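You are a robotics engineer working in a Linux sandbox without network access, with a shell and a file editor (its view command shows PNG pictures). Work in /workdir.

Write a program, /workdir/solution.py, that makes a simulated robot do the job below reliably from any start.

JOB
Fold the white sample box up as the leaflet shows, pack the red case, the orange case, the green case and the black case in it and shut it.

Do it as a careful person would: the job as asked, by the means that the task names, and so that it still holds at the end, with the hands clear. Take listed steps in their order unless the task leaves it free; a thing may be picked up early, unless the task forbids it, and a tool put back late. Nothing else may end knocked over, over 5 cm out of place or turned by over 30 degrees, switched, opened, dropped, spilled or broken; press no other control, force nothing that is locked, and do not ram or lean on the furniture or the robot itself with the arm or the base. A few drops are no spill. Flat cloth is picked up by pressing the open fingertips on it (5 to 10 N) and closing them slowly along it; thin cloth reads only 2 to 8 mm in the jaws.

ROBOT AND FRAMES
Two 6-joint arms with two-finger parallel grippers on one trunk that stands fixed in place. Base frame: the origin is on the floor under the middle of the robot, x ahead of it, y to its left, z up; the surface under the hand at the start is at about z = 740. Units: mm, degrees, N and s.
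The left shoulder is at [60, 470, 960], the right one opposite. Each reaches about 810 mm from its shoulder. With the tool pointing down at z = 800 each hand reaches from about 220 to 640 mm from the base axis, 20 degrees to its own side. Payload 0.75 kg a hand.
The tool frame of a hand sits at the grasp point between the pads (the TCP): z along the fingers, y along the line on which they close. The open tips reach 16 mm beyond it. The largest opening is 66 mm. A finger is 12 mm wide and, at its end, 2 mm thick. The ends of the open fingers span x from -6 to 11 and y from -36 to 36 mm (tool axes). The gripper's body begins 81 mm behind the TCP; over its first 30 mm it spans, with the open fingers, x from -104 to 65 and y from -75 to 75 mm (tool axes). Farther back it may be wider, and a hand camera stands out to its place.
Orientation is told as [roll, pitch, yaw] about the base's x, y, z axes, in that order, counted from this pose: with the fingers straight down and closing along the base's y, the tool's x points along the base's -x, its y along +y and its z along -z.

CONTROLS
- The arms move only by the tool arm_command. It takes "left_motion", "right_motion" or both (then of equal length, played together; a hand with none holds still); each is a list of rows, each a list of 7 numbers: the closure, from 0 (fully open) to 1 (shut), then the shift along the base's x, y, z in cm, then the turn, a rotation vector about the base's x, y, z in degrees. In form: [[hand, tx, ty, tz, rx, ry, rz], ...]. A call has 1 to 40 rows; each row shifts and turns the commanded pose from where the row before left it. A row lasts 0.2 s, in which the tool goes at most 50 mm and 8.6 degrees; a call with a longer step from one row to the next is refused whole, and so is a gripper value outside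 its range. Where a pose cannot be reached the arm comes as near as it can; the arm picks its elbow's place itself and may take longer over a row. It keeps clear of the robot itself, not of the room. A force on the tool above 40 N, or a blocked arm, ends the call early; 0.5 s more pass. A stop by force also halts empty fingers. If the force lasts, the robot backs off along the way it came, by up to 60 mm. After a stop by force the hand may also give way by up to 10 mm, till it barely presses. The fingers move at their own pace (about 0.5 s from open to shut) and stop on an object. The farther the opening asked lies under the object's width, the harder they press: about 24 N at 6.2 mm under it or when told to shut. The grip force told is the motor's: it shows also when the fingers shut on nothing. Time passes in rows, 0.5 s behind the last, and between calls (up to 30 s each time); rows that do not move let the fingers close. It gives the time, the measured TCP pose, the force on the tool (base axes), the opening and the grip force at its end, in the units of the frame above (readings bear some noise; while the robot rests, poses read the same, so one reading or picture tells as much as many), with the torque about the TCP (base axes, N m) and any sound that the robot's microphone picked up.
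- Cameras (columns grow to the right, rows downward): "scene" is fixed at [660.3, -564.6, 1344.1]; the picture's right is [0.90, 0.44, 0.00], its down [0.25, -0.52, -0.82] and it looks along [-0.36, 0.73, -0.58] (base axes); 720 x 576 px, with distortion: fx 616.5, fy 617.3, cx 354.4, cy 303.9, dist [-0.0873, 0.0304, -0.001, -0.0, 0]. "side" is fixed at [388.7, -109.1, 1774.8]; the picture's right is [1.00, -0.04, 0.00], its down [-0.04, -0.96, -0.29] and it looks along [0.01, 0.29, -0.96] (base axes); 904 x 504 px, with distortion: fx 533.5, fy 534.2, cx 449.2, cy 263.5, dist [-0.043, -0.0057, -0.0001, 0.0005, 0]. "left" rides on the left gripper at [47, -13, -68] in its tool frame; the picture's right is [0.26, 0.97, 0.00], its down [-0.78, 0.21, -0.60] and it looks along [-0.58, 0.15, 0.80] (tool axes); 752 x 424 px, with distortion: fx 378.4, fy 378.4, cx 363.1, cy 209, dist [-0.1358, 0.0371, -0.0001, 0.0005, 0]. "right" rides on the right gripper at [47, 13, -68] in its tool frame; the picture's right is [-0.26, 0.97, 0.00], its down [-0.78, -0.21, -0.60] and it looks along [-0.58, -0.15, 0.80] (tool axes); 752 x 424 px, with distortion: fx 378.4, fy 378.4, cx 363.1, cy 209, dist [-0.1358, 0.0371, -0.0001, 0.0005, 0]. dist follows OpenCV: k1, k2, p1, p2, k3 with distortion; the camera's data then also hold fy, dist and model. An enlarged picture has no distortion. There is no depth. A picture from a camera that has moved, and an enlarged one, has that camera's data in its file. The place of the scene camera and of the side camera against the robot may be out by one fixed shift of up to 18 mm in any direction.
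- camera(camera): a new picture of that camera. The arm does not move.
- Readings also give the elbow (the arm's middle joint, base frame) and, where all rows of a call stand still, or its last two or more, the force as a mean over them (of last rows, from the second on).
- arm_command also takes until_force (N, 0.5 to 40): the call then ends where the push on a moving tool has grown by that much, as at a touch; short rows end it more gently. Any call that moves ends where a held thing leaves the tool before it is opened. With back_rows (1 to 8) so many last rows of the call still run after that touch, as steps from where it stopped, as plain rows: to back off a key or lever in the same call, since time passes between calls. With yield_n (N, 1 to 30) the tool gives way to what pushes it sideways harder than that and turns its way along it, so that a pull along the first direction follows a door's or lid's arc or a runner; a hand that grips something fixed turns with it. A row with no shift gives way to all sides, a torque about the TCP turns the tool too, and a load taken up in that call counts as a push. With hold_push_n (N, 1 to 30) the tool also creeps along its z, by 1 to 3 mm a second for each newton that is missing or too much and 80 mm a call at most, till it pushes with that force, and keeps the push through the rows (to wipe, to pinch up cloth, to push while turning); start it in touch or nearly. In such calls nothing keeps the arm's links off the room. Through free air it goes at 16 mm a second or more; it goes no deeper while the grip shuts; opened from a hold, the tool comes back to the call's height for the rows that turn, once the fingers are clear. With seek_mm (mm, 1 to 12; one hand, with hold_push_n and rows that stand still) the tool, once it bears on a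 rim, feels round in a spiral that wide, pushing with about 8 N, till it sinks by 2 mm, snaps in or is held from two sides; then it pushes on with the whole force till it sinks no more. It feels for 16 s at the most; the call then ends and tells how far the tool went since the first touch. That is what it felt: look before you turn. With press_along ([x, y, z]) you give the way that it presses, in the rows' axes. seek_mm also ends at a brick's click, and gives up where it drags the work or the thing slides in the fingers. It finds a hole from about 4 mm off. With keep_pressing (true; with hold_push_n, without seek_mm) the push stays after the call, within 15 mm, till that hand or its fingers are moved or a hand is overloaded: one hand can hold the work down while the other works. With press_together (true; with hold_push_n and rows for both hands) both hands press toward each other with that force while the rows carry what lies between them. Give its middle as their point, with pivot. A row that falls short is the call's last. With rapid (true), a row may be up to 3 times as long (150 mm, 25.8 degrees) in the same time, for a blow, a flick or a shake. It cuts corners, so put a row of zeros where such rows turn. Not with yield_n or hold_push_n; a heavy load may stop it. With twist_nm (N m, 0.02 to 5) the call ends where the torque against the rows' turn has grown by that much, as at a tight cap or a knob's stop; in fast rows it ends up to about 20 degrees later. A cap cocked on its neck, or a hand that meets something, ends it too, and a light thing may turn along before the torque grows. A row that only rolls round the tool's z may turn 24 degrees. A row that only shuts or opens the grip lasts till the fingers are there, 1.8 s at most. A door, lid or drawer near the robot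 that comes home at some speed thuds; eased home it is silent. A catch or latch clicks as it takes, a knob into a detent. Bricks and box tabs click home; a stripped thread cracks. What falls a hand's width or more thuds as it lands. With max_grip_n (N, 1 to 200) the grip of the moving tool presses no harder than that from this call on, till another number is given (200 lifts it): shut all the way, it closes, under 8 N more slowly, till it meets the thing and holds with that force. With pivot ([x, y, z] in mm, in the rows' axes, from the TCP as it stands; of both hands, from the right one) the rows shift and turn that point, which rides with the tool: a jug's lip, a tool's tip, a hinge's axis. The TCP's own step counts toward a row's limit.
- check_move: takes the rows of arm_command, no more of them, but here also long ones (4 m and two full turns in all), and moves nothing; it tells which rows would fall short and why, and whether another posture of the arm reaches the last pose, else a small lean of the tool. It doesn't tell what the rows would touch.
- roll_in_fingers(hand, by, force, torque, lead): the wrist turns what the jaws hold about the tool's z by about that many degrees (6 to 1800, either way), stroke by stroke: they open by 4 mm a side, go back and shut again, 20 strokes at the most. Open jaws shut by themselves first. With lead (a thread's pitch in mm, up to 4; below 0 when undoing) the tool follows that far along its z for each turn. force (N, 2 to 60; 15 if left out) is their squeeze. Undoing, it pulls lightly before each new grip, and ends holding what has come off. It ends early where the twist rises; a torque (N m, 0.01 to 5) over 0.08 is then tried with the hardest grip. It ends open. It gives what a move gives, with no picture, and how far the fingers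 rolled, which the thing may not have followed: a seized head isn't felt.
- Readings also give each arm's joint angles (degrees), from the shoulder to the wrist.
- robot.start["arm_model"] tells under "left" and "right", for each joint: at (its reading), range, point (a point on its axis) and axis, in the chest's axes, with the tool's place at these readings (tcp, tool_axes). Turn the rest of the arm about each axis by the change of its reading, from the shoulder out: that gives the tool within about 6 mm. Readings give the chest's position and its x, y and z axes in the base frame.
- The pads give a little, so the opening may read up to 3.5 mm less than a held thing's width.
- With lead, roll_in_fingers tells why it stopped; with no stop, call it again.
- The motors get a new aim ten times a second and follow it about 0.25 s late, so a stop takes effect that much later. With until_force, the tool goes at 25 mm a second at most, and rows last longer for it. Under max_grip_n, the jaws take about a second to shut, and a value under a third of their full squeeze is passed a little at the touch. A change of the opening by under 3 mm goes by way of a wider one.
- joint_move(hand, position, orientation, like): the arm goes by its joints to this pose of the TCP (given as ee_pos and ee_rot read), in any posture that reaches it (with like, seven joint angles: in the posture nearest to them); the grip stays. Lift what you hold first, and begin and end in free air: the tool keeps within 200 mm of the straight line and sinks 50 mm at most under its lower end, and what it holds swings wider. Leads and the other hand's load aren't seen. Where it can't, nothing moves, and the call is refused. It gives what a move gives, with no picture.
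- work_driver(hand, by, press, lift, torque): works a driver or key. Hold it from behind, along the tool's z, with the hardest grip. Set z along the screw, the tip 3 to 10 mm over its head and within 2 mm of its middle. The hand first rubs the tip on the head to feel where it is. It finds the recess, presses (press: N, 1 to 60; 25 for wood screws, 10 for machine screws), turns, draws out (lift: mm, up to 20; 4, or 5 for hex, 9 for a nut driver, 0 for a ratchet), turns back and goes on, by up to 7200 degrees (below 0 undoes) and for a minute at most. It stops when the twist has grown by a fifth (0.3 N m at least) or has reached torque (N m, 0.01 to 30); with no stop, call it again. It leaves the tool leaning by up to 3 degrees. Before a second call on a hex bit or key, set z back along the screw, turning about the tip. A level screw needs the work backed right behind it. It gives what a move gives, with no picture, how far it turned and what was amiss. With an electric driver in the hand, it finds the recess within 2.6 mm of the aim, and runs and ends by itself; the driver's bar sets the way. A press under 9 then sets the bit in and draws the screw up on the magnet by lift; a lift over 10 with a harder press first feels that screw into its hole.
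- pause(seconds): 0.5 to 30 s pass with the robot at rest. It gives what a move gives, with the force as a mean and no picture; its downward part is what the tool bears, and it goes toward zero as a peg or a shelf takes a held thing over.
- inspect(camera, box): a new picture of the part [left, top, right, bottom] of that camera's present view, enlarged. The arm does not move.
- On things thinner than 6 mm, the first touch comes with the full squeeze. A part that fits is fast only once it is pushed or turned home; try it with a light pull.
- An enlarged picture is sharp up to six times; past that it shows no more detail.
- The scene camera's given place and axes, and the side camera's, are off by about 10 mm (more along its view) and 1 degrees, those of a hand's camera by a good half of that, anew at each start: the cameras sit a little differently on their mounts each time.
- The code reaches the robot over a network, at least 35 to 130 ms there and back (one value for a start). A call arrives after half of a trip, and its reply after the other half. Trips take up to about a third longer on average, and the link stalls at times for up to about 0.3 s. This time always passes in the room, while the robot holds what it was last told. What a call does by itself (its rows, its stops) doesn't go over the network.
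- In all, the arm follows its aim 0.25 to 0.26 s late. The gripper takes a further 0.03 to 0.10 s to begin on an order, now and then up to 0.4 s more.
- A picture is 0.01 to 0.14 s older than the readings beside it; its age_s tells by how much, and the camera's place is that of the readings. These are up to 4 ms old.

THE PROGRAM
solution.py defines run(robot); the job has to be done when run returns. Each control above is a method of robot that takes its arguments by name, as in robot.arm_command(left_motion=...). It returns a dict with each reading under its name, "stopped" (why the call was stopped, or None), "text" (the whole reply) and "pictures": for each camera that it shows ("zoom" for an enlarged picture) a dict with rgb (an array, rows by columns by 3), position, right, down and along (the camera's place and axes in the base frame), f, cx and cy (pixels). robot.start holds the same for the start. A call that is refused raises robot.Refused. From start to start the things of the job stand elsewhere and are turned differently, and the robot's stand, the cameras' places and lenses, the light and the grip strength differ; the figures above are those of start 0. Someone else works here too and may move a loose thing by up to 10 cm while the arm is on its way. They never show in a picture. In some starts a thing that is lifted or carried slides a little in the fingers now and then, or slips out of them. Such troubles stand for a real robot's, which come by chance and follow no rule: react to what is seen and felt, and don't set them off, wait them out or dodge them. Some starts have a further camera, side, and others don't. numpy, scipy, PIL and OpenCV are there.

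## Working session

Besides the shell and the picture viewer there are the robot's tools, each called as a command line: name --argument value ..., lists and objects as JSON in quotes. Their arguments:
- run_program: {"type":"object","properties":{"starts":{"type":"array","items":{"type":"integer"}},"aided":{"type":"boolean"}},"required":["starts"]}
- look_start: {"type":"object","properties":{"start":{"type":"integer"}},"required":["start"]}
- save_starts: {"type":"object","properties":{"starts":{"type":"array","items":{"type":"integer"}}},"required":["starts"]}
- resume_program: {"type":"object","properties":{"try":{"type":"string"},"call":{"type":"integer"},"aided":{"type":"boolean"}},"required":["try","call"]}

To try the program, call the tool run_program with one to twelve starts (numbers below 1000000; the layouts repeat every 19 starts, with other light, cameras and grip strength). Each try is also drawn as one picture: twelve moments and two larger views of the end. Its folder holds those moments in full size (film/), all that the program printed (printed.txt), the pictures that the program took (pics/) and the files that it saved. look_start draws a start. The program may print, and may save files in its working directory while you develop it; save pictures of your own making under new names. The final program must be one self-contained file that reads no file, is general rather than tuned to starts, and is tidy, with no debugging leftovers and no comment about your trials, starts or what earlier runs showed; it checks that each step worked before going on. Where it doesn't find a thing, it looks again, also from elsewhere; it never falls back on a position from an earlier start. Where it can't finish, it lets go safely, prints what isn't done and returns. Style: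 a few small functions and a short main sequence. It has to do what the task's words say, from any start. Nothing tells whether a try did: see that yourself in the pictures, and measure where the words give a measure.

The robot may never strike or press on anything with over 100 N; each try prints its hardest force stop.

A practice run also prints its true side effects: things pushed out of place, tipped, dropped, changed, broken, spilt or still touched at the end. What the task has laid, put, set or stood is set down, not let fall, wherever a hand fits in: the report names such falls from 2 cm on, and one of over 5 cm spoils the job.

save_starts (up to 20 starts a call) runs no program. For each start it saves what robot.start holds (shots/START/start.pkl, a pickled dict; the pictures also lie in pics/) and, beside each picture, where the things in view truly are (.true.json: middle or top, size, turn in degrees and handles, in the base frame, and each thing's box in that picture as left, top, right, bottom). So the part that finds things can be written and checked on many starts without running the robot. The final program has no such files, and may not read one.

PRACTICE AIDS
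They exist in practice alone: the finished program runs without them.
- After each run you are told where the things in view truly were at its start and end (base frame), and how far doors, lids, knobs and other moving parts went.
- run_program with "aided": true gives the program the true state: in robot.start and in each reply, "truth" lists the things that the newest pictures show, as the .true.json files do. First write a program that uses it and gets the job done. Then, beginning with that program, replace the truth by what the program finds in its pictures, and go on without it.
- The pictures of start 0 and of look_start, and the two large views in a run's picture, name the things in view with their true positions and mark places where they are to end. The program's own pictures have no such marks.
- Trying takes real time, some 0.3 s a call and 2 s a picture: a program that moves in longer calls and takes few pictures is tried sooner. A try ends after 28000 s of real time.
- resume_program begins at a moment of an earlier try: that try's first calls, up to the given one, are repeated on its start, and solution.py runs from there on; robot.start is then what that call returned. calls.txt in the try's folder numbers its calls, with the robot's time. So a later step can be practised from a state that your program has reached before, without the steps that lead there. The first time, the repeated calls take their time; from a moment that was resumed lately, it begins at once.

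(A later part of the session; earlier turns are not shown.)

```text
truly, at the start (base frame, mm): white sample box middle [315.0, 221.0, 741.0], turned 84.0 degrees; case middle [456.0, -56.0, 748.0], turned -167.0 degrees; white sample box inside top [313.0, 221.0, 743.0], turned 84.0 degrees; case middle [557.0, -127.0, 748.0], turned 60.0 degrees; case middle [374.0, 17.0, 748.0], turned -14.0 degrees; case middle [523.0, 92.0, 748.0], turned -31.0 degrees; white sample box right front ear middle [419.0, 317.0, 741.0], turned to -0.0 degrees (shut 90.0, open 0.0); white sample box front wall middle [405.0, 210.0, 741.0], turned to -0.0 degrees (shut 90.0, open 0.0); white sample box wall top middle [430.0, 208.0, 741.0], turned to -0.0 degrees (shut 90.0, open 0.0); white sample box right side middle [327.0, 328.0, 741.0], turned to 0.0 degrees (shut 90.0, open 0.0); white sample box inner wall middle [454.0, 205.0, 741.0], turned to 0.0 degrees (shut 90.0, open 0.0); white sample box left front ear middle [395.0, 103.0, 741.0], turned to -0.0 degrees (shut 90.0, open 0.0); white sample box left side middle [302.0, 113.0, 741.0], turned to 0.0 degrees (shut 90.0, open 0.0); white sample box right back ear middle [237.0, 338.0, 741.0], turned to 0.0 degrees (shut 90.0, open 0.0); white sample box back wall middle [224.0, 231.0, 741.0], turned to -0.0 degrees (shut 90.0, open 0.0); box leaflet middle [461.0, 547.0, 873.0], turned -42.0 degrees
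truly, at the end (base frame, mm): white sample box middle [426.0, 66.0, 741.0], turned 6.0 degrees; white sample box inside top [426.0, 68.0, 743.0], turned 6.0 degrees; box leaflet middle [461.0, 547.0, 873.0], turned -42.0 degrees; white sample box left back ear middle [358.0, 126.0, 763.0], turned to 89.3 degrees (shut 90.0, open 0.0); white sample box back wall middle [419.0, 136.0, 763.0], turned to 87.2 degrees (shut 90.0, open 0.0); white sample box right back ear middle [482.0, 138.0, 763.0], turned to 89.3 degrees (shut 90.0, open 0.0); white sample box lid middle [426.0, 73.0, 781.0], turned to 95.7 degrees (shut 90.0, open 0.0); white sample box left lid wing middle [344.0, 63.0, 765.0], turned to 90.0 degrees (shut 90.0, open 0.0); white sample box left side middle [340.0, 57.0, 763.0], turned to 89.7 degrees (shut 90.0, open 0.0); white sample box right lid wing middle [508.0, 79.0, 765.0], turned to 88.1 degrees (shut 90.0, open 0.0); white sample box right side middle [513.0, 75.0, 763.0], turned to 89.7 degrees (shut 90.0, open 0.0)
truly, parts that move: white sample box right front ear turns from 90 (shut) to 0 (open) degrees: -0 at the start, -39.5 to 147.9 on the way, 89.5 at the end; white sample box front wall turns from 90 (shut) to 0 (open) degrees: -0 at the start, -0.3 to 90.2 on the way, 89.4 at the end; white sample box wall top turns from 90 (shut) to 0 (open) degrees: -0 at the start, -0.1 to 93.9 on the way, 87.4 at the end; white sample box right side turns from 90 (shut) to 0 (open) degrees: 0 at the start, 0 to 149.1 on the way, 89.7 at the end; white sample box inner wall turns from 90 (shut) to 0 (open) degrees: 0 at the start, -4.1 to 107.3 on the way, 92.8 at the end; white sample box left front ear turns from 90 (shut) to 0 (open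) degrees: -0 at the start, -53.1 to 147 on the way, 89.5 at the end; white sample box left side turns from 90 (shut) to 0 (open) degrees: 0 at the start, 0 to 152.5 on the way, 89.7 at the end; white sample box right back ear turns from 90 (shut) to 0 (open) degrees: 0 at the start, -39.5 to 153.1 on the way, 89.3 at the end
The box is folded, packed and shut.

start 123: the program ran to its end; ended at 1238 s after 655 calls; force stops 2, the hardest at 40 N; side effects: none; picture: runs/076_start123/film.png
truly, at the start (base frame, mm): white sample box middle [348.0, 253.0, 741.0], turned 37.0 degrees; case middle [596.0, 92.0, 748.0], turned 158.0 degrees; white sample box inside top [347.0, 254.0, 743.0], turned 37.0 degrees; case middle [465.0, 46.0, 748.0], turned -69.0 degrees; case middle [365.0, 17.0, 748.0], turned 172.0 degrees; case middle [575.0, 233.0, 748.0], turned -148.0 degrees; white sample box left front ear middle [316.0, 114.0, 741.0], turned to -0.0 degrees (shut 90.0, open 0.0); white sample box inner wall middle [431.0, 140.0, 741.0], turned to 0.0 degrees (shut 90.0, open 0.0); white sample box right back ear middle [381.0, 390.0, 741.0], turned to 0.0 degrees (shut 90.0, open 0.0); white sample box right side middle [435.0, 317.0, 741.0], turned to 0.0 degrees (shut 90.0, open 0.0); box leaflet middle [498.0, 576.0, 873.0], turned -41.0 degrees; white sample box wall top middle [417.0, 160.0, 741.0], turned to -0.0 degrees (shut 90.0, open 0.0); white sample box front wall middle [402.0, 180.0, 741.0], turned to -0.0 degrees (shut 90.0, open 0.0); white sample box back wall middle [294.0, 326.0, 741.0], turned to -0.0 degrees (shut 90.0, open 0.0); white sample box right lid wing middle [320.0, 455.0, 741.0], turned to 0.0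 degrees (shut 90.0, open 0.0); white sample box left side middle [261.0, 189.0, 741.0], turned to 0.0 degrees (shut 90.0, open 0.0)
truly, at the end (base frame, mm): white sample box middle [436.0, 56.0, 741.0], turned 5.0 degrees; white sample box inside top [436.0, 58.0, 743.0], turned 5.0 degrees; box leaflet middle [498.0, 576.0, 873.0], turned -41.0 degrees; white sample box left back ear middle [368.0, 116.0, 763.0], turned to 89.3 degrees (shut 90.0, open 0.0); white sample box back wall middle [430.0, 126.0, 763.0], turned to 87.3 degrees (shut 90.0, open 0.0); white sample box lid middle [435.0, 63.0, 781.0], turned to 95.7 degrees (shut 90.0, open 0.0); white sample box left lid wing middle [354.0, 53.0, 765.0], turned to 89.7 degrees (shut 90.0, open 0.0); white sample box left side middle [350.0, 48.0, 763.0], turned to 89.7 degrees (shut 90.0, open 0.0); white sample box right lid wing middle [517.0, 69.0, 765.0], turned to 89.5 degrees (shut 90.0, open 0.0)
truly, parts that move: white sample box left front ear turns from 90 (shut) to 0 (open) degrees: -0 at the start, -41.8 to 147.8 on the way, 89.5 at the end; white sample box inner wall turns from 90 (shut) to 0 (open) degrees: 0 at the start, -4.1 to 105.5 on the way, 89.9 at the end; white sample box right back ear turns from 90 (shut) to 0 (open) degrees: 0 at the start, -14.3 to 151.1 on the way, 89.3 at the end; white sample box right side turns from 90 (shut) to 0 (open) degrees: 0 at the start, 0 to 141.2 on the way, 89.7 at the end; white sample box wall top turns from 90 (shut) to 0 (open) degrees: -0 at the start, -0.1 to 96.8 on the way, 89.1 at the end; white sample box front wall turns from 90 (shut) to 0 (open) degrees: -0 at the start, -0.2 to 90.1 on the way, 89.3 at the end; white sample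 box back wall turns from 90 (shut) to 0 (open) degrees: -0 at the start, -0.5 to 90.6 on the way, 87.3 at the end; white sample box right lid wing turns from 90 (shut) to 0 (open) degrees: 0 at the start, 0 to 159 on the way, 89.5 at the end
The box is folded, packed and shut.

start 124: the program ran to its end; ended at 1160 s after 631 calls; force stops 2, the hardest at 40 N; side effects: none; picture: runs/076_start124/film.png
truly, at the start (base frame, mm): white sample box middle [362.0, 224.0, 741.0], turned 41.0 degrees; case middle [480.0, -24.0, 748.0], turned -53.0 degrees; white sample box inside top [361.0, 225.0, 743.0], turned 41.0 degrees; case middle [525.0, -98.0, 748.0], turned -70.0 degrees; case middle [630.0, -170.0, 748.0], turned 17.0 degrees; case middle [606.0, 70.0, 748.0], turned 88.0 degrees; white sample box front wall middle [422.0, 155.0, 741.0], turned to -0.0 degrees (shut 90.0, open 0.0); white sample box left side middle [281.0, 153.0, 741.0], turned to 0.0 degrees (shut 90.0, open 0.0); white sample box back wall middle [303.0, 293.0, 741.0], turned to -0.0 degrees (shut 90.0, open 0.0); white sample box wall top middle [438.0, 137.0, 741.0], turned to -0.0 degrees (shut 90.0, open 0.0); white sample box right side middle [444.0, 295.0, 741.0], turned to 0.0 degrees (shut 90.0, open 0.0); white sample box left front ear middle [342.0, 83.0, 741.0], turned to -0.0 degrees (shut 90.0, open 0.0); white sample box inner wall middle [454.0, 118.0, 741.0], turned to 0.0 degrees (shut 90.0, open 0.0); white sample box left back ear middle [222.0, 221.0, 741.0], turned to 0.0 degrees (shut 90.0, open 0.0); white sample box right front ear middle [505.0, 225.0, 741.0], turned to -0.0 degrees (shut 90.0, open 0.0); white sample box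 right back ear middle [385.0, 363.0, 741.0], turned to 0.0 degrees (shut 90.0, open 0.0)
truly, at the end (base frame, mm): white sample box middle [430.0, 58.0, 741.0], turned 4.0 degrees; white sample box inside top [429.0, 59.0, 743.0], turned 4.0 degrees; box leaflet middle [622.0, 428.0, 873.0], turned -49.0 degrees; white sample box left back ear middle [362.0, 118.0, 763.0], turned to 89.3 degrees (shut 90.0, open 0.0); white sample box back wall middle [424.0, 127.0, 763.0], turned to 87.2 degrees (shut 90.0, open 0.0); white sample box lid middle [429.0, 65.0, 781.0], turned to 95.7 degrees (shut 90.0, open 0.0); white sample box left lid wing middle [347.0, 56.0, 765.0], turned to 89.7 degrees (shut 90.0, open 0.0); white sample box left side middle [343.0, 51.0, 763.0], turned to 89.7 degrees (shut 90.0, open 0.0); white sample box right lid wing middle [510.0, 69.0, 765.0], turned to 92.2 degrees (shut 90.0, open 0.0)
truly, parts that move: white sample box front wall turns from 90 (shut) to 0 (open) degrees: -0 at the start, -0.1 to 90.6 on the way, 89.3 at the end; white sample box left side turns from 90 (shut) to 0 (open) degrees: 0 at the start, 0 to 147.7 on the way, 89.7 at the end; white sample box back wall turns from 90 (shut) to 0 (open) degrees: -0 at the start, -0.2 to 90.6 on the way, 87.2 at the end; white sample box wall top turns from 90 (shut) to 0 (open) degrees: -0 at the start, -0 to 96.5 on the way, 92.6 at the end; white sample box right side turns from 90 (shut) to 0 (open) degrees: 0 at the start, 0 to 155.3 on the way, 89.9 at the end; white sample box left front ear turns from 90 (shut) to 0 (open) degrees: -0 at the start, -34.3 to 148 on the way, 89.5 at the end; white sample box inner wall turns from 90 (shut) to 0 (open) degrees: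 0 at the start, -5.8 to 100.3 on the way, 86.5 at the end; white sample box left back ear turns from 90 (shut) to 0 (open) degrees: 0 at the start, -34.3 to 147.9 on the way, 89.3 at the end
The box is folded, packed and shut.

start 125: the program ran to its end; ended at 1188 s after 651 calls; force stops 2, the hardest at 40 N; side effects: none; picture: runs/076_start125/film.png
truly, at the start (base frame, mm): white sample box middle [317.0, 136.0, 741.0], turned 26.0 degrees; case middle [564.0, -50.0, 748.0], turned 21.0 degrees; white sample box inside top [317.0, 137.0, 743.0], turned 26.0 degrees; case middle [557.0, -186.0, 748.0], turned 93.0 degrees; case middle [450.0, -39.0, 748.0], turned -154.0 degrees; case middle [503.0, -129.0, 748.0], turned 141.0 degrees; white sample box back wall middle [278.0, 217.0, 741.0], turned to -0.0 degrees (shut 90.0, open 0.0); white sample box inner wall middle [379.0, 10.0, 741.0], turned to 0.0 degrees (shut 90.0, open 0.0); white sample box left front ear middle [261.0, 5.0, 741.0], turned to -0.0 degrees (shut 90.0, open 0.0); white sample box right side middle [415.0, 183.0, 741.0], turned to 0.0 degrees (shut 90.0, open 0.0); white sample box right back ear middle [375.0, 264.0, 741.0], turned to 0.0 degrees (shut 90.0, open 0.0); white sample box front wall middle [357.0, 54.0, 741.0], turned to -0.0 degrees (shut 90.0, open 0.0); white sample box left side middle [220.0, 88.0, 741.0], turned to 0.0 degrees (shut 90.0, open 0.0); white sample box wall top middle [368.0, 32.0, 741.0], turned to -0.0 degrees (shut 90.0, open 0.0); white sample box left back ear middle [181.0, 169.0, 741.0], turned to 0.0 degrees (shut 90.0, open 0.0); white sample box lid middle [240.0, 294.0, 741.0], turned to 0.0 degrees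 (shut 90.0, open 0.0)
truly, at the end (base frame, mm): white sample box middle [436.0, 56.0, 741.0], turned 4.0 degrees; white sample box inside top [436.0, 57.0, 743.0], turned 4.0 degrees; box leaflet middle [661.0, 405.0, 873.0], turned -60.0 degrees; white sample box left back ear middle [369.0, 117.0, 763.0], turned to 89.3 degrees (shut 90.0, open 0.0); white sample box back wall middle [431.0, 126.0, 763.0], turned to 87.3 degrees (shut 90.0, open 0.0); white sample box right back ear middle [493.0, 126.0, 763.0], turned to 89.7 degrees (shut 90.0, open 0.0); white sample box lid middle [435.0, 63.0, 781.0], turned to 95.6 degrees (shut 90.0, open 0.0); white sample box left lid wing middle [354.0, 55.0, 765.0], turned to 90.2 degrees (shut 90.0, open 0.0); white sample box left side middle [349.0, 50.0, 763.0], turned to 89.7 degrees (shut 90.0, open 0.0); white sample box right lid wing middle [516.0, 66.0, 765.0], turned to 94.2 degrees (shut 90.0, open 0.0)
truly, parts that move: white sample box back wall turns from 90 (shut) to 0 (open) degrees: -0 at the start, -0.5 to 90.6 on the way, 87.3 at the end; white sample box inner wall turns from 90 (shut) to 0 (open) degrees: 0 at the start, -5.2 to 108.5 on the way, 97.5 at the end; white sample box left front ear turns from 90 (shut) to 0 (open) degrees: -0 at the start, -56.4 to 148.9 on the way, 89.5 at the end; white sample box right side turns from 90 (shut) to 0 (open) degrees: 0 at the start, 0 to 144.2 on the way, 89.7 at the end; white sample box right back ear turns from 90 (shut) to 0 (open) degrees: 0 at the start, -23 to 155.3 on the way, 89.7 at the end; white sample box front wall turns from 90 (shut) to 0 (open) degrees: -0 at the start, -0.1 to 90.1 on the way, 89.4 at the end; white sample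 box left side turns from 90 (shut) to 0 (open) degrees: 0 at the start, 0 to 153.7 on the way, 89.7 at the end; white sample box wall top turns from 90 (shut) to 0 (open) degrees: -0 at the start, -0.1 to 97.3 on the way, 81.4 at the end
The box is folded, packed and shut.

start 126: the program ran to its end; ended at 1098 s after 582 calls; force stops 0; side effects: none; picture: runs/076_start126/film.png
truly, at the start (base frame, mm): white sample box middle [378.0, 245.0, 741.0], turned 84.0 degrees; case middle [392.0, -9.0, 748.0], turned 8.0 degrees; white sample box inside top [376.0, 245.0, 743.0], turned 84.0 degrees; case middle [545.0, 17.0, 748.0], turned 128.0 degrees; case middle [559.0, 123.0, 748.0], turned -60.0 degrees; case middle [450.0, 69.0, 748.0], turned -19.0 degrees; box leaflet middle [527.0, 552.0, 873.0], turned -40.0 degrees; white sample box right side middle [390.0, 352.0, 741.0], turned to 0.0 degrees (shut 90.0, open 0.0); white sample box right front ear middle [482.0, 342.0, 741.0], turned to -0.0 degrees (shut 90.0, open 0.0); white sample box right back ear middle [300.0, 362.0, 741.0], turned to 0.0 degrees (shut 90.0, open 0.0); white sample box left back ear middle [276.0, 148.0, 741.0], turned to 0.0 degrees (shut 90.0, open 0.0); white sample box left side middle [366.0, 137.0, 741.0], turned to 0.0 degrees (shut 90.0, open 0.0); white sample box left lid wing middle [189.0, 167.0, 741.0], turned to 0.0 degrees (shut 90.0, open 0.0); white sample box front wall middle [468.0, 235.0, 741.0], turned to -0.0 degrees (shut 90.0, open 0.0); white sample box left front ear middle [458.0, 127.0, 741.0], turned to -0.0 degrees (shut 90.0, open 0.0); white sample box wall top middle [492.0, 232.0, 741.0], turned to -0.0 degrees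 (shut 90.0, open 0.0)
truly, at the end (base frame, mm): white sample box middle [425.0, 61.0, 741.0], turned 7.0 degrees; white sample box inside top [424.0, 63.0, 743.0], turned 7.0 degrees; box leaflet middle [527.0, 552.0, 873.0], turned -40.0 degrees; white sample box left back ear middle [355.0, 120.0, 763.0], turned to 89.3 degrees (shut 90.0, open 0.0); white sample box back wall middle [416.0, 131.0, 763.0], turned to 87.2 degrees (shut 90.0, open 0.0); white sample box lid middle [424.0, 68.0, 781.0], turned to 95.6 degrees (shut 90.0, open 0.0); white sample box left lid wing middle [342.0, 57.0, 765.0], turned to 89.8 degrees (shut 90.0, open 0.0); white sample box left side middle [339.0, 51.0, 763.0], turned to 89.7 degrees (shut 90.0, open 0.0); white sample box right lid wing middle [506.0, 76.0, 765.0], turned to 87.7 degrees (shut 90.0, open 0.0); white sample box right side middle [511.0, 71.0, 763.0], turned to 89.7 degrees (shut 90.0, open 0.0)
truly, parts that move: white sample box right side turns from 90 (shut) to 0 (open) degrees: 0 at the start, -0.2 to 138.2 on the way, 89.7 at the end; white sample box right front ear turns from 90 (shut) to 0 (open) degrees: -0 at the start, -8.1 to 146.2 on the way, 89.5 at the end; white sample box right back ear turns from 90 (shut) to 0 (open) degrees: 0 at the start, -8 to 150.8 on the way, 89.3 at the end; white sample box left back ear turns from 90 (shut) to 0 (open) degrees: 0 at the start, -21.4 to 148.3 on the way, 89.3 at the end; white sample box left side turns from 90 (shut) to 0 (open) degrees: 0 at the start, 0 to 143.7 on the way, 89.7 at the end; white sample box left lid wing turns from 90 (shut) to 0 (open) degrees: 0 at the start, 0 to 160.2 on the way, 89.8 at the end; white sample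 box front wall turns from 90 (shut) to 0 (open) degrees: -0 at the start, -0.2 to 90.5 on the way, 89.3 at the end; white sample box left front ear turns from 90 (shut) to 0 (open) degrees: -0 at the start, -21.4 to 149.4 on the way, 89.5 at the end
The box is folded, packed and shut.

start 127: the program ran to its end; ended at 1232 s after 646 calls; force stops 2, the hardest at 40 N; side effects: none; picture: runs/076_start127/film.png
truly, at the start (base frame, mm): white sample box middle [433.0, 68.0, 741.0], turned -3.0 degrees; case middle [297.0, -229.0, 748.0], turned 19.0 degrees; white sample box inside top [433.0, 70.0, 743.0], turned -3.0 degrees; case middle [434.0, -369.0, 748.0], turned 130.0 degrees; case middle [514.0, -236.0, 748.0], turned 159.0 degrees; case middle [422.0, -259.0, 748.0], turned -27.0 degrees; white sample box left front ear middle [321.0, -20.0, 741.0], turned to -0.0 degrees (shut 90.0, open 0.0); white sample box left side middle [325.0, 73.0, 741.0], turned to 0.0 degrees (shut 90.0, open 0.0); white sample box front wall middle [429.0, -23.0, 741.0], turned to -0.0 degrees (shut 90.0, open 0.0); white sample box wall top middle [428.0, -48.0, 741.0], turned to -0.0 degrees (shut 90.0, open 0.0); white sample box inner wall middle [427.0, -72.0, 741.0], turned to 0.0 degrees (shut 90.0, open 0.0); white sample box left back ear middle [330.0, 163.0, 741.0], turned to 0.0 degrees (shut 90.0, open 0.0); white sample box back wall middle [438.0, 159.0, 741.0], turned to -0.0 degrees (shut 90.0, open 0.0); white sample box right front ear middle [537.0, -30.0, 741.0], turned to -0.0 degrees (shut 90.0, open 0.0); white sample box left lid wing middle [344.0, 251.0, 741.0], turned to 0.0 degrees (shut 90.0, open 0.0);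 tape dispenser middle [810.0, -380.0, 776.0], turned -75.0 degrees
truly, at the end (base frame, mm): white sample box middle [425.0, 70.0, 741.0], turned 4.0 degrees; white sample box inside top [424.0, 72.0, 743.0], turned 4.0 degrees; white sample box back wall middle [419.0, 140.0, 763.0], turned to 87.2 degrees (shut 90.0, open 0.0); white sample box right back ear middle [482.0, 141.0, 763.0], turned to 89.3 degrees (shut 90.0, open 0.0); white sample box lid middle [424.0, 77.0, 781.0], turned to 95.7 degrees (shut 90.0, open 0.0); white sample box left lid wing middle [342.0, 69.0, 765.0], turned to 88.5 degrees (shut 90.0, open 0.0); white sample box left side middle [338.0, 63.0, 763.0], turned to 89.7 degrees (shut 90.0, open 0.0); white sample box right lid wing middle [506.0, 81.0, 765.0], turned to 91.0 degrees (shut 90.0, open 0.0); white sample box right side middle [511.0, 77.0, 763.0], turned to 89.7 degrees (shut 90.0, open 0.0)
truly, parts that move: white sample box left front ear turns from 90 (shut) to 0 (open) degrees: -0 at the start, -44.4 to 148.1 on the way, 89.5 at the end; white sample box left side turns from 90 (shut) to 0 (open) degrees: 0 at the start, 0 to 150.2 on the way, 89.7 at the end; white sample box front wall turns from 90 (shut) to 0 (open) degrees: -0 at the start, -0.3 to 90 on the way, 89.3 at the end; white sample box wall top turns from 90 (shut) to 0 (open) degrees: -0 at the start, -0.1 to 95.1 on the way, 83.2 at the end; white sample box inner wall turns from 90 (shut) to 0 (open) degrees: 0 at the start, -6.8 to 109.4 on the way, 95.8 at the end; white sample box left back ear turns from 90 (shut) to 0 (open) degrees: 0 at the start, -44.4 to 140.9 on the way, 89.3 at the end; white sample box back wall turns from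 90 (shut) to 0 (open) degrees: -0 at the start, -0.5 to 90.6 on the way, 87.2 at the end; white sample box right front ear turns from 90 (shut) to 0 (open) degrees: -0 at the start, -29.3 to 146.7 on the way, 89.5 at the end
The box is folded, packed and shut.

start 128: the program ran to its end; ended at 1255 s after 684 calls; force stops 2, the hardest at 40 N; side effects: none; picture: runs/076_start128/film.png
truly, at the start (base frame, mm): white sample box middle [424.0, 57.0, 741.0], turned -22.0 degrees; case middle [312.0, -294.0, 748.0], turned 151.0 degrees; white sample box inside top [425.0, 59.0, 743.0], turned -22.0 degrees; case middle [517.0, -259.0, 748.0], turned -178.0 degrees; case middle [389.0, -299.0, 748.0], turned -1.0 degrees; case middle [302.0, -213.0, 748.0], turned 146.0 degrees; white sample box left side middle [324.0, 98.0, 741.0], turned to 0.0 degrees (shut 90.0, open 0.0); white sample box left front ear middle [289.0, 12.0, 741.0], turned to -0.0 degrees (shut 90.0, open 0.0); white sample box front wall middle [390.0, -27.0, 741.0], turned to -0.0 degrees (shut 90.0, open 0.0); white sample box wall top middle [380.0, -50.0, 741.0], turned to -0.0 degrees (shut 90.0, open 0.0); white sample box inner wall middle [371.0, -73.0, 741.0], turned to 0.0 degrees (shut 90.0, open 0.0); white sample box left back ear middle [359.0, 181.0, 741.0], turned to 0.0 degrees (shut 90.0, open 0.0); white sample box back wall middle [459.0, 141.0, 741.0], turned to -0.0 degrees (shut 90.0, open 0.0); white sample box right side middle [524.0, 16.0, 741.0], turned to 0.0 degrees (shut 90.0, open 0.0); white sample box right front ear middle [489.0, -70.0, 741.0], turned to -0.0 degrees (shut 90.0, open 0.0); white sample box right back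 ear middle [558.0, 99.0, 741.0], turned to 0.0 degrees (shut 90.0, open 0.0)
truly, at the end (base frame, mm): white sample box middle [432.0, 60.0, 741.0], turned 5.0 degrees; white sample box inside top [432.0, 62.0, 743.0], turned 5.0 degrees; white sample box left back ear middle [365.0, 121.0, 763.0], turned to 89.3 degrees (shut 90.0, open 0.0); white sample box back wall middle [426.0, 130.0, 763.0], turned to 87.2 degrees (shut 90.0, open 0.0); white sample box lid middle [431.0, 67.0, 782.0], turned to 95.2 degrees (shut 90.0, open 0.0); white sample box left lid wing middle [350.0, 58.0, 766.0], turned to 90.1 degrees (shut 90.0, open 0.0); white sample box left side middle [346.0, 53.0, 763.0], turned to 89.9 degrees (shut 90.0, open 0.0); white sample box right lid wing middle [514.0, 72.0, 766.0], turned to 88.4 degrees (shut 90.0, open 0.0)
truly, parts that move: white sample box left side turns from 90 (shut) to 0 (open) degrees: 0 at the start, 0 to 150.7 on the way, 89.9 at the end; white sample box left front ear turns from 90 (shut) to 0 (open) degrees: -0 at the start, -47.2 to 145.9 on the way, 89.5 at the end; white sample box front wall turns from 90 (shut) to 0 (open) degrees: -0 at the start, -0.1 to 89.9 on the way, 89.3 at the end; white sample box wall top turns from 90 (shut) to 0 (open) degrees: -0 at the start, -0.1 to 96.5 on the way, 88.6 at the end; white sample box inner wall turns from 90 (shut) to 0 (open) degrees: 0 at the start, -5.8 to 109.1 on the way, 90.4 at the end; white sample box left back ear turns from 90 (shut) to 0 (open) degrees: 0 at the start, -47.2 to 150 on the way, 89.3 at the end; white sample box back wall turns from 90 (shut) to 0 (open) degrees: -0 at the start, -0.5 to 90.6 on the way, 87.2 at the end; white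 sample box right side turns from 90 (shut) to 0 (open) degrees: 0 at the start, 0 to 144.9 on the way, 89.7 at the end
The box is folded, packed and shut.

start 129: the program ran to its end; ended at 774 s after 385 calls; force stops 1, the hardest at 40 N; side effects: none; picture: runs/076_start129/film.png
truly, at the start (base frame, mm): white sample box middle [459.0, 81.0, 741.0], turned 148.0 degrees; case middle [240.0, -319.0, 748.0], turned 108.0 degrees; white sample box inside top [459.0, 80.0, 743.0], turned 148.0 degrees; case middle [373.0, -274.0, 748.0], turned -25.0 degrees; case middle [469.0, -395.0, 748.0], turned -134.0 degrees; case middle [360.0, -401.0, 748.0], turned 115.0 degrees; white sample box right lid wing middle [281.0, -17.0, 741.0], turned to 0.0 degrees (shut 90.0, open 0.0); white sample box right back ear middle [320.0, 63.0, 741.0], turned to 0.0 degrees (shut 90.0, open 0.0); white sample box lid middle [365.0, -67.0, 741.0], turned to 0.0 degrees (shut 90.0, open 0.0); white sample box back wall middle [411.0, 5.0, 741.0], turned to -0.0 degrees (shut 90.0, open 0.0); white sample box lid flap middle [322.0, -136.0, 741.0], turned to 0.0 degrees (shut 90.0, open 0.0); white sample box right side middle [368.0, 139.0, 741.0], turned to 0.0 degrees (shut 90.0, open 0.0); white sample box left lid wing middle [446.0, -122.0, 741.0], turned to 0.0 degrees (shut 90.0, open 0.0); white sample box left back ear middle [502.0, -52.0, 741.0], turned to 0.0 degrees (shut 90.0, open 0.0); white sample box right front ear middle [418.0, 218.0, 741.0], turned to -0.0 degrees (shut 90.0, open 0.0); white sample box left side middle [551.0, 23.0, 741.0], turned to 0.0 degrees (shut 90.0, open 0.0)
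truly, at the end (base frame, mm): white sample box middle [355.0, 46.0, 742.0], turned 47.0 degrees; case middle [231.0, -115.0, 748.0], turned 26.0 degrees; white sample box inside top [354.0, 47.0, 743.0], turned 47.0 degrees; case middle [373.0, -274.0, 748.0], turned -25.0 degrees; case middle [469.0, -395.0, 748.0], turned -134.0 degrees; case middle [360.0, -401.0, 748.0], turned 115.0 degrees; white sample box right lid wing middle [289.0, 240.0, 742.0], turned to 0.1 degrees (shut 90.0, open 0.0); white sample box lid flap middle [165.0, 220.0, 742.0], turned to 0.0 degrees (shut 90.0, open 0.0); white sample box right back ear middle [347.0, 139.0, 763.0], turned to 83.2 degrees (shut 90.0, open 0.0); white sample box lid middle [225.0, 166.0, 741.0], turned to 0.0 degrees (shut 90.0, open 0.0); white sample box right side middle [413.0, 110.0, 763.0], turned to 89.4 degrees (shut 90.0, open 0.0); white sample box back wall middle [288.0, 108.0, 741.0], turned to -0.0 degrees (shut 90.0, open 0.0); white sample box left front ear middle [363.0, -42.0, 763.0], turned to 89.5 degrees (shut 90.0, open 0.0); white sample box left lid wing middle [157.0, 95.0, 742.0], turned to 0.2 degrees (shut 90.0, open 0.0); white sample box left back ear middle [263.0, 46.0, 763.0], turned to 85.2 degrees (shut 90.0, open 0.0); white sample box left side middle [296.0, -18.0, 763.0], turned to 89.4 degrees (shut 90.0, open 0.0)
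truly, parts that move: white sample box right lid wing turns from 90 (shut) to 0 (open) degrees: 0 at the start, 0 to 0.2 on the way, 0.1 at the end; white sample box right back ear turns from 90 (shut) to 0 (open) degrees: 0 at the start, -16.1 to 144.3 on the way, 83.2 at the end; white sample box lid turns from 90 (shut) to 0 (open) degrees: 0 at the start, -0.4 to 0.3 on the way, 0 at the end; white sample box back wall turns from 90 (shut) to 0 (open) degrees: -0 at the start, -0.6 to 0.3 on the way, -0 at the end; white sample box lid flap turns from 90 (shut) to 0 (open) degrees: 0 at the start, 0 to 0 on the way, 0 at the end; white sample box right side turns from 90 (shut) to 0 (open) degrees: 0 at the start, 0 to 141.8 on the way, 89.4 at the end; white sample box left lid wing turns from 90 (shut) to 0 (open) degrees: 0 at the start, 0 to 0.2 on the way, 0.2 at the end; white sample box left back ear turns from 90 (shut) to 0 (open) degrees: 0 at the start, -11.8 to 149.1 on the way, 85.2 at the end
Not done: could not pack the red case (no hand can take the red case), so the later steps are left undone too.

start 131: the program ran to its end; ended at 1287 s after 658 calls; force stops 3, the hardest at 40 N; side effects: none; picture: runs/076_start131/film.png
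truly, at the start (base frame, mm): white sample box middle [448.0, 89.0, 741.0], turned 171.0 degrees; case middle [587.0, -205.0, 748.0], turned 12.0 degrees; white sample box inside top [448.0, 87.0, 743.0], turned 171.0 degrees; case middle [448.0, -242.0, 748.0], turned -74.0 degrees; case middle [331.0, -237.0, 748.0], turned 124.0 degrees; case middle [534.0, -321.0, 748.0], turned 36.0 degrees; white sample box right side middle [342.0, 106.0, 741.0], turned to 0.0 degrees (shut 90.0, open 0.0); white sample box right back ear middle [328.0, 17.0, 741.0], turned to 0.0 degrees (shut 90.0, open 0.0); white sample box back wall middle [434.0, -1.0, 741.0], turned to -0.0 degrees (shut 90.0, open 0.0); white sample box right front ear middle [356.0, 198.0, 741.0], turned to -0.0 degrees (shut 90.0, open 0.0); white sample box right lid wing middle [323.0, -72.0, 741.0], turned to 0.0 degrees (shut 90.0, open 0.0); white sample box front wall middle [463.0, 179.0, 741.0], turned to -0.0 degrees (shut 90.0, open 0.0); white sample box wall top middle [467.0, 203.0, 741.0], turned to -0.0 degrees (shut 90.0, open 0.0); white sample box lid middle [420.0, -85.0, 741.0], turned to 0.0 degrees (shut 90.0, open 0.0); white sample box inner wall middle [471.0, 227.0, 741.0], turned to 0.0 degrees (shut 90.0, open 0.0); white sample box lid flap middle [408.0, -165.0, 741.0], turned to 0.0 degrees (shut 90.0, open 0.0)
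truly, at the end (base frame, mm): white sample box middle [426.0, 59.0, 741.0], turned 9.0 degrees; white sample box inside top [426.0, 60.0, 743.0], turned 9.0 degrees; white sample box back wall middle [416.0, 128.0, 763.0], turned to 87.3 degrees (shut 90.0, open 0.0); white sample box left back ear middle [355.0, 115.0, 763.0], turned to 89.3 degrees (shut 90.0, open 0.0); white sample box right back ear middle [478.0, 133.0, 763.0], turned to 89.3 degrees (shut 90.0, open 0.0); white sample box lid middle [425.0, 66.0, 781.0], turned to 95.7 degrees (shut 90.0, open 0.0); white sample box left lid wing middle [344.0, 51.0, 765.0], turned to 89.6 degrees (shut 90.0, open 0.0); white sample box left side middle [341.0, 46.0, 763.0], turned to 89.9 degrees (shut 90.0, open 0.0); white sample box right lid wing middle [506.0, 76.0, 765.0], turned to 91.4 degrees (shut 90.0, open 0.0); white sample box right side middle [512.0, 72.0, 763.0], turned to 89.7 degrees (shut 90.0, open 0.0)
truly, parts that move: white sample box right side turns from 90 (shut) to 0 (open) degrees: 0 at the start, 0 to 138.4 on the way, 89.7 at the end; white sample box right back ear turns from 90 (shut) to 0 (open) degrees: 0 at the start, -7.3 to 149.2 on the way, 89.3 at the end; white sample box back wall turns from 90 (shut) to 0 (open) degrees: -0 at the start, -0.6 to 90.6 on the way, 87.3 at the end; white sample box right front ear turns from 90 (shut) to 0 (open) degrees: -0 at the start, -7.3 to 143.8 on the way, 89.5 at the end; white sample box right lid wing turns from 90 (shut) to 0 (open) degrees: 0 at the start, 0 to 155.3 on the way, 91.4 at the end; white sample box front wall turns from 90 (shut) to 0 (open) degrees: -0 at the start, -0.2 to 90.6 on the way, 89.3 at the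 end; white sample box wall top turns from 90 (shut) to 0 (open) degrees: -0 at the start, -0 to 89.4 on the way, 88.6 at the end; white sample box lid turns from 90 (shut) to 0 (open) degrees: 0 at the start, -0.4 to 95.7 on the way, 95.7 at the end
The box is folded, packed and shut.
```

```bash
cd /workdir; ls; wc -l src/*; cat build.sh; cat exp.py
```

```text
an.py
build.sh
c2.sh
cl.sh
dm.sh
e1.py
ed.py
exp.py
exp_k.py
fl.sh
geo.py
last.sh
lg.py
lib.py
mock.py
mont.py
pics
rect.py
runs
shots
solution.py
src
src_bak1
src_bak10
src_bak11
src_bak12
src_bak13
src_bak2
src_bak3
src_bak4
src_bak5
src_bak6
src_bak7
src_bak8
src_bak9
st.py
st2.py
st3.py
st4.py
start0
t1.py
t10.py
t11.py
t12.py
t13.py
t14.py
t15.py
t16.py
t17.py
t18.py
t19.py
t2.py
t20.py
t21.py
t22.py
t23.py
t24.py
t25.py
t26.py
t27.py
t28.py
t29.py
t3.py
t30.py
t31.py
t32.py
t33.py
t34.py
t35.py
t36.py
t37.py
t38.py
t39.py
t4.py
t5.py
t6.py
t7.py
t8.py
t9.py
top.py
v
    80 src/a_geo.py
   306 src/b_arm.py
   139 src/c_box.py
   398 src/d_see.py
    91 src/dev.py
    26 src/dev0.py
   210 src/e_fold.py
   412 src/f_steps.py
   207 src/g_pack.py
   175 src/h_lid.py
    26 src/kin0.py
   111 src/model0.py
  2181 total
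cat src/[a-k]_*.py src/dev.py ${1:-exp.py} > solution.py; python3 -c "import ast;ast.parse(open('solution.py').read())"
def achieve(world, step, *details):
    for count in range(1 if step is close_lid else 2):
        try:
            if count and world.station is not None:
                world.track(world.left, shift=60, spin=25)
            return step(world, *details)
        except (Failed, world.robot.Refused) as failure:
            log('STEP FAILED', failure)
            trouble = str(failure)
            clear_hands(world)
    return trouble
_ga=Rob.__getattr__
def _cap(s,k):
    if s.n>1080: raise KeyboardInterrupt
    return _ga(s,k)
Rob.__getattr__=_cap
_run=run
def run(robot):
    try: _run(robot)
    except KeyboardInterrupt: log('CAP')
```

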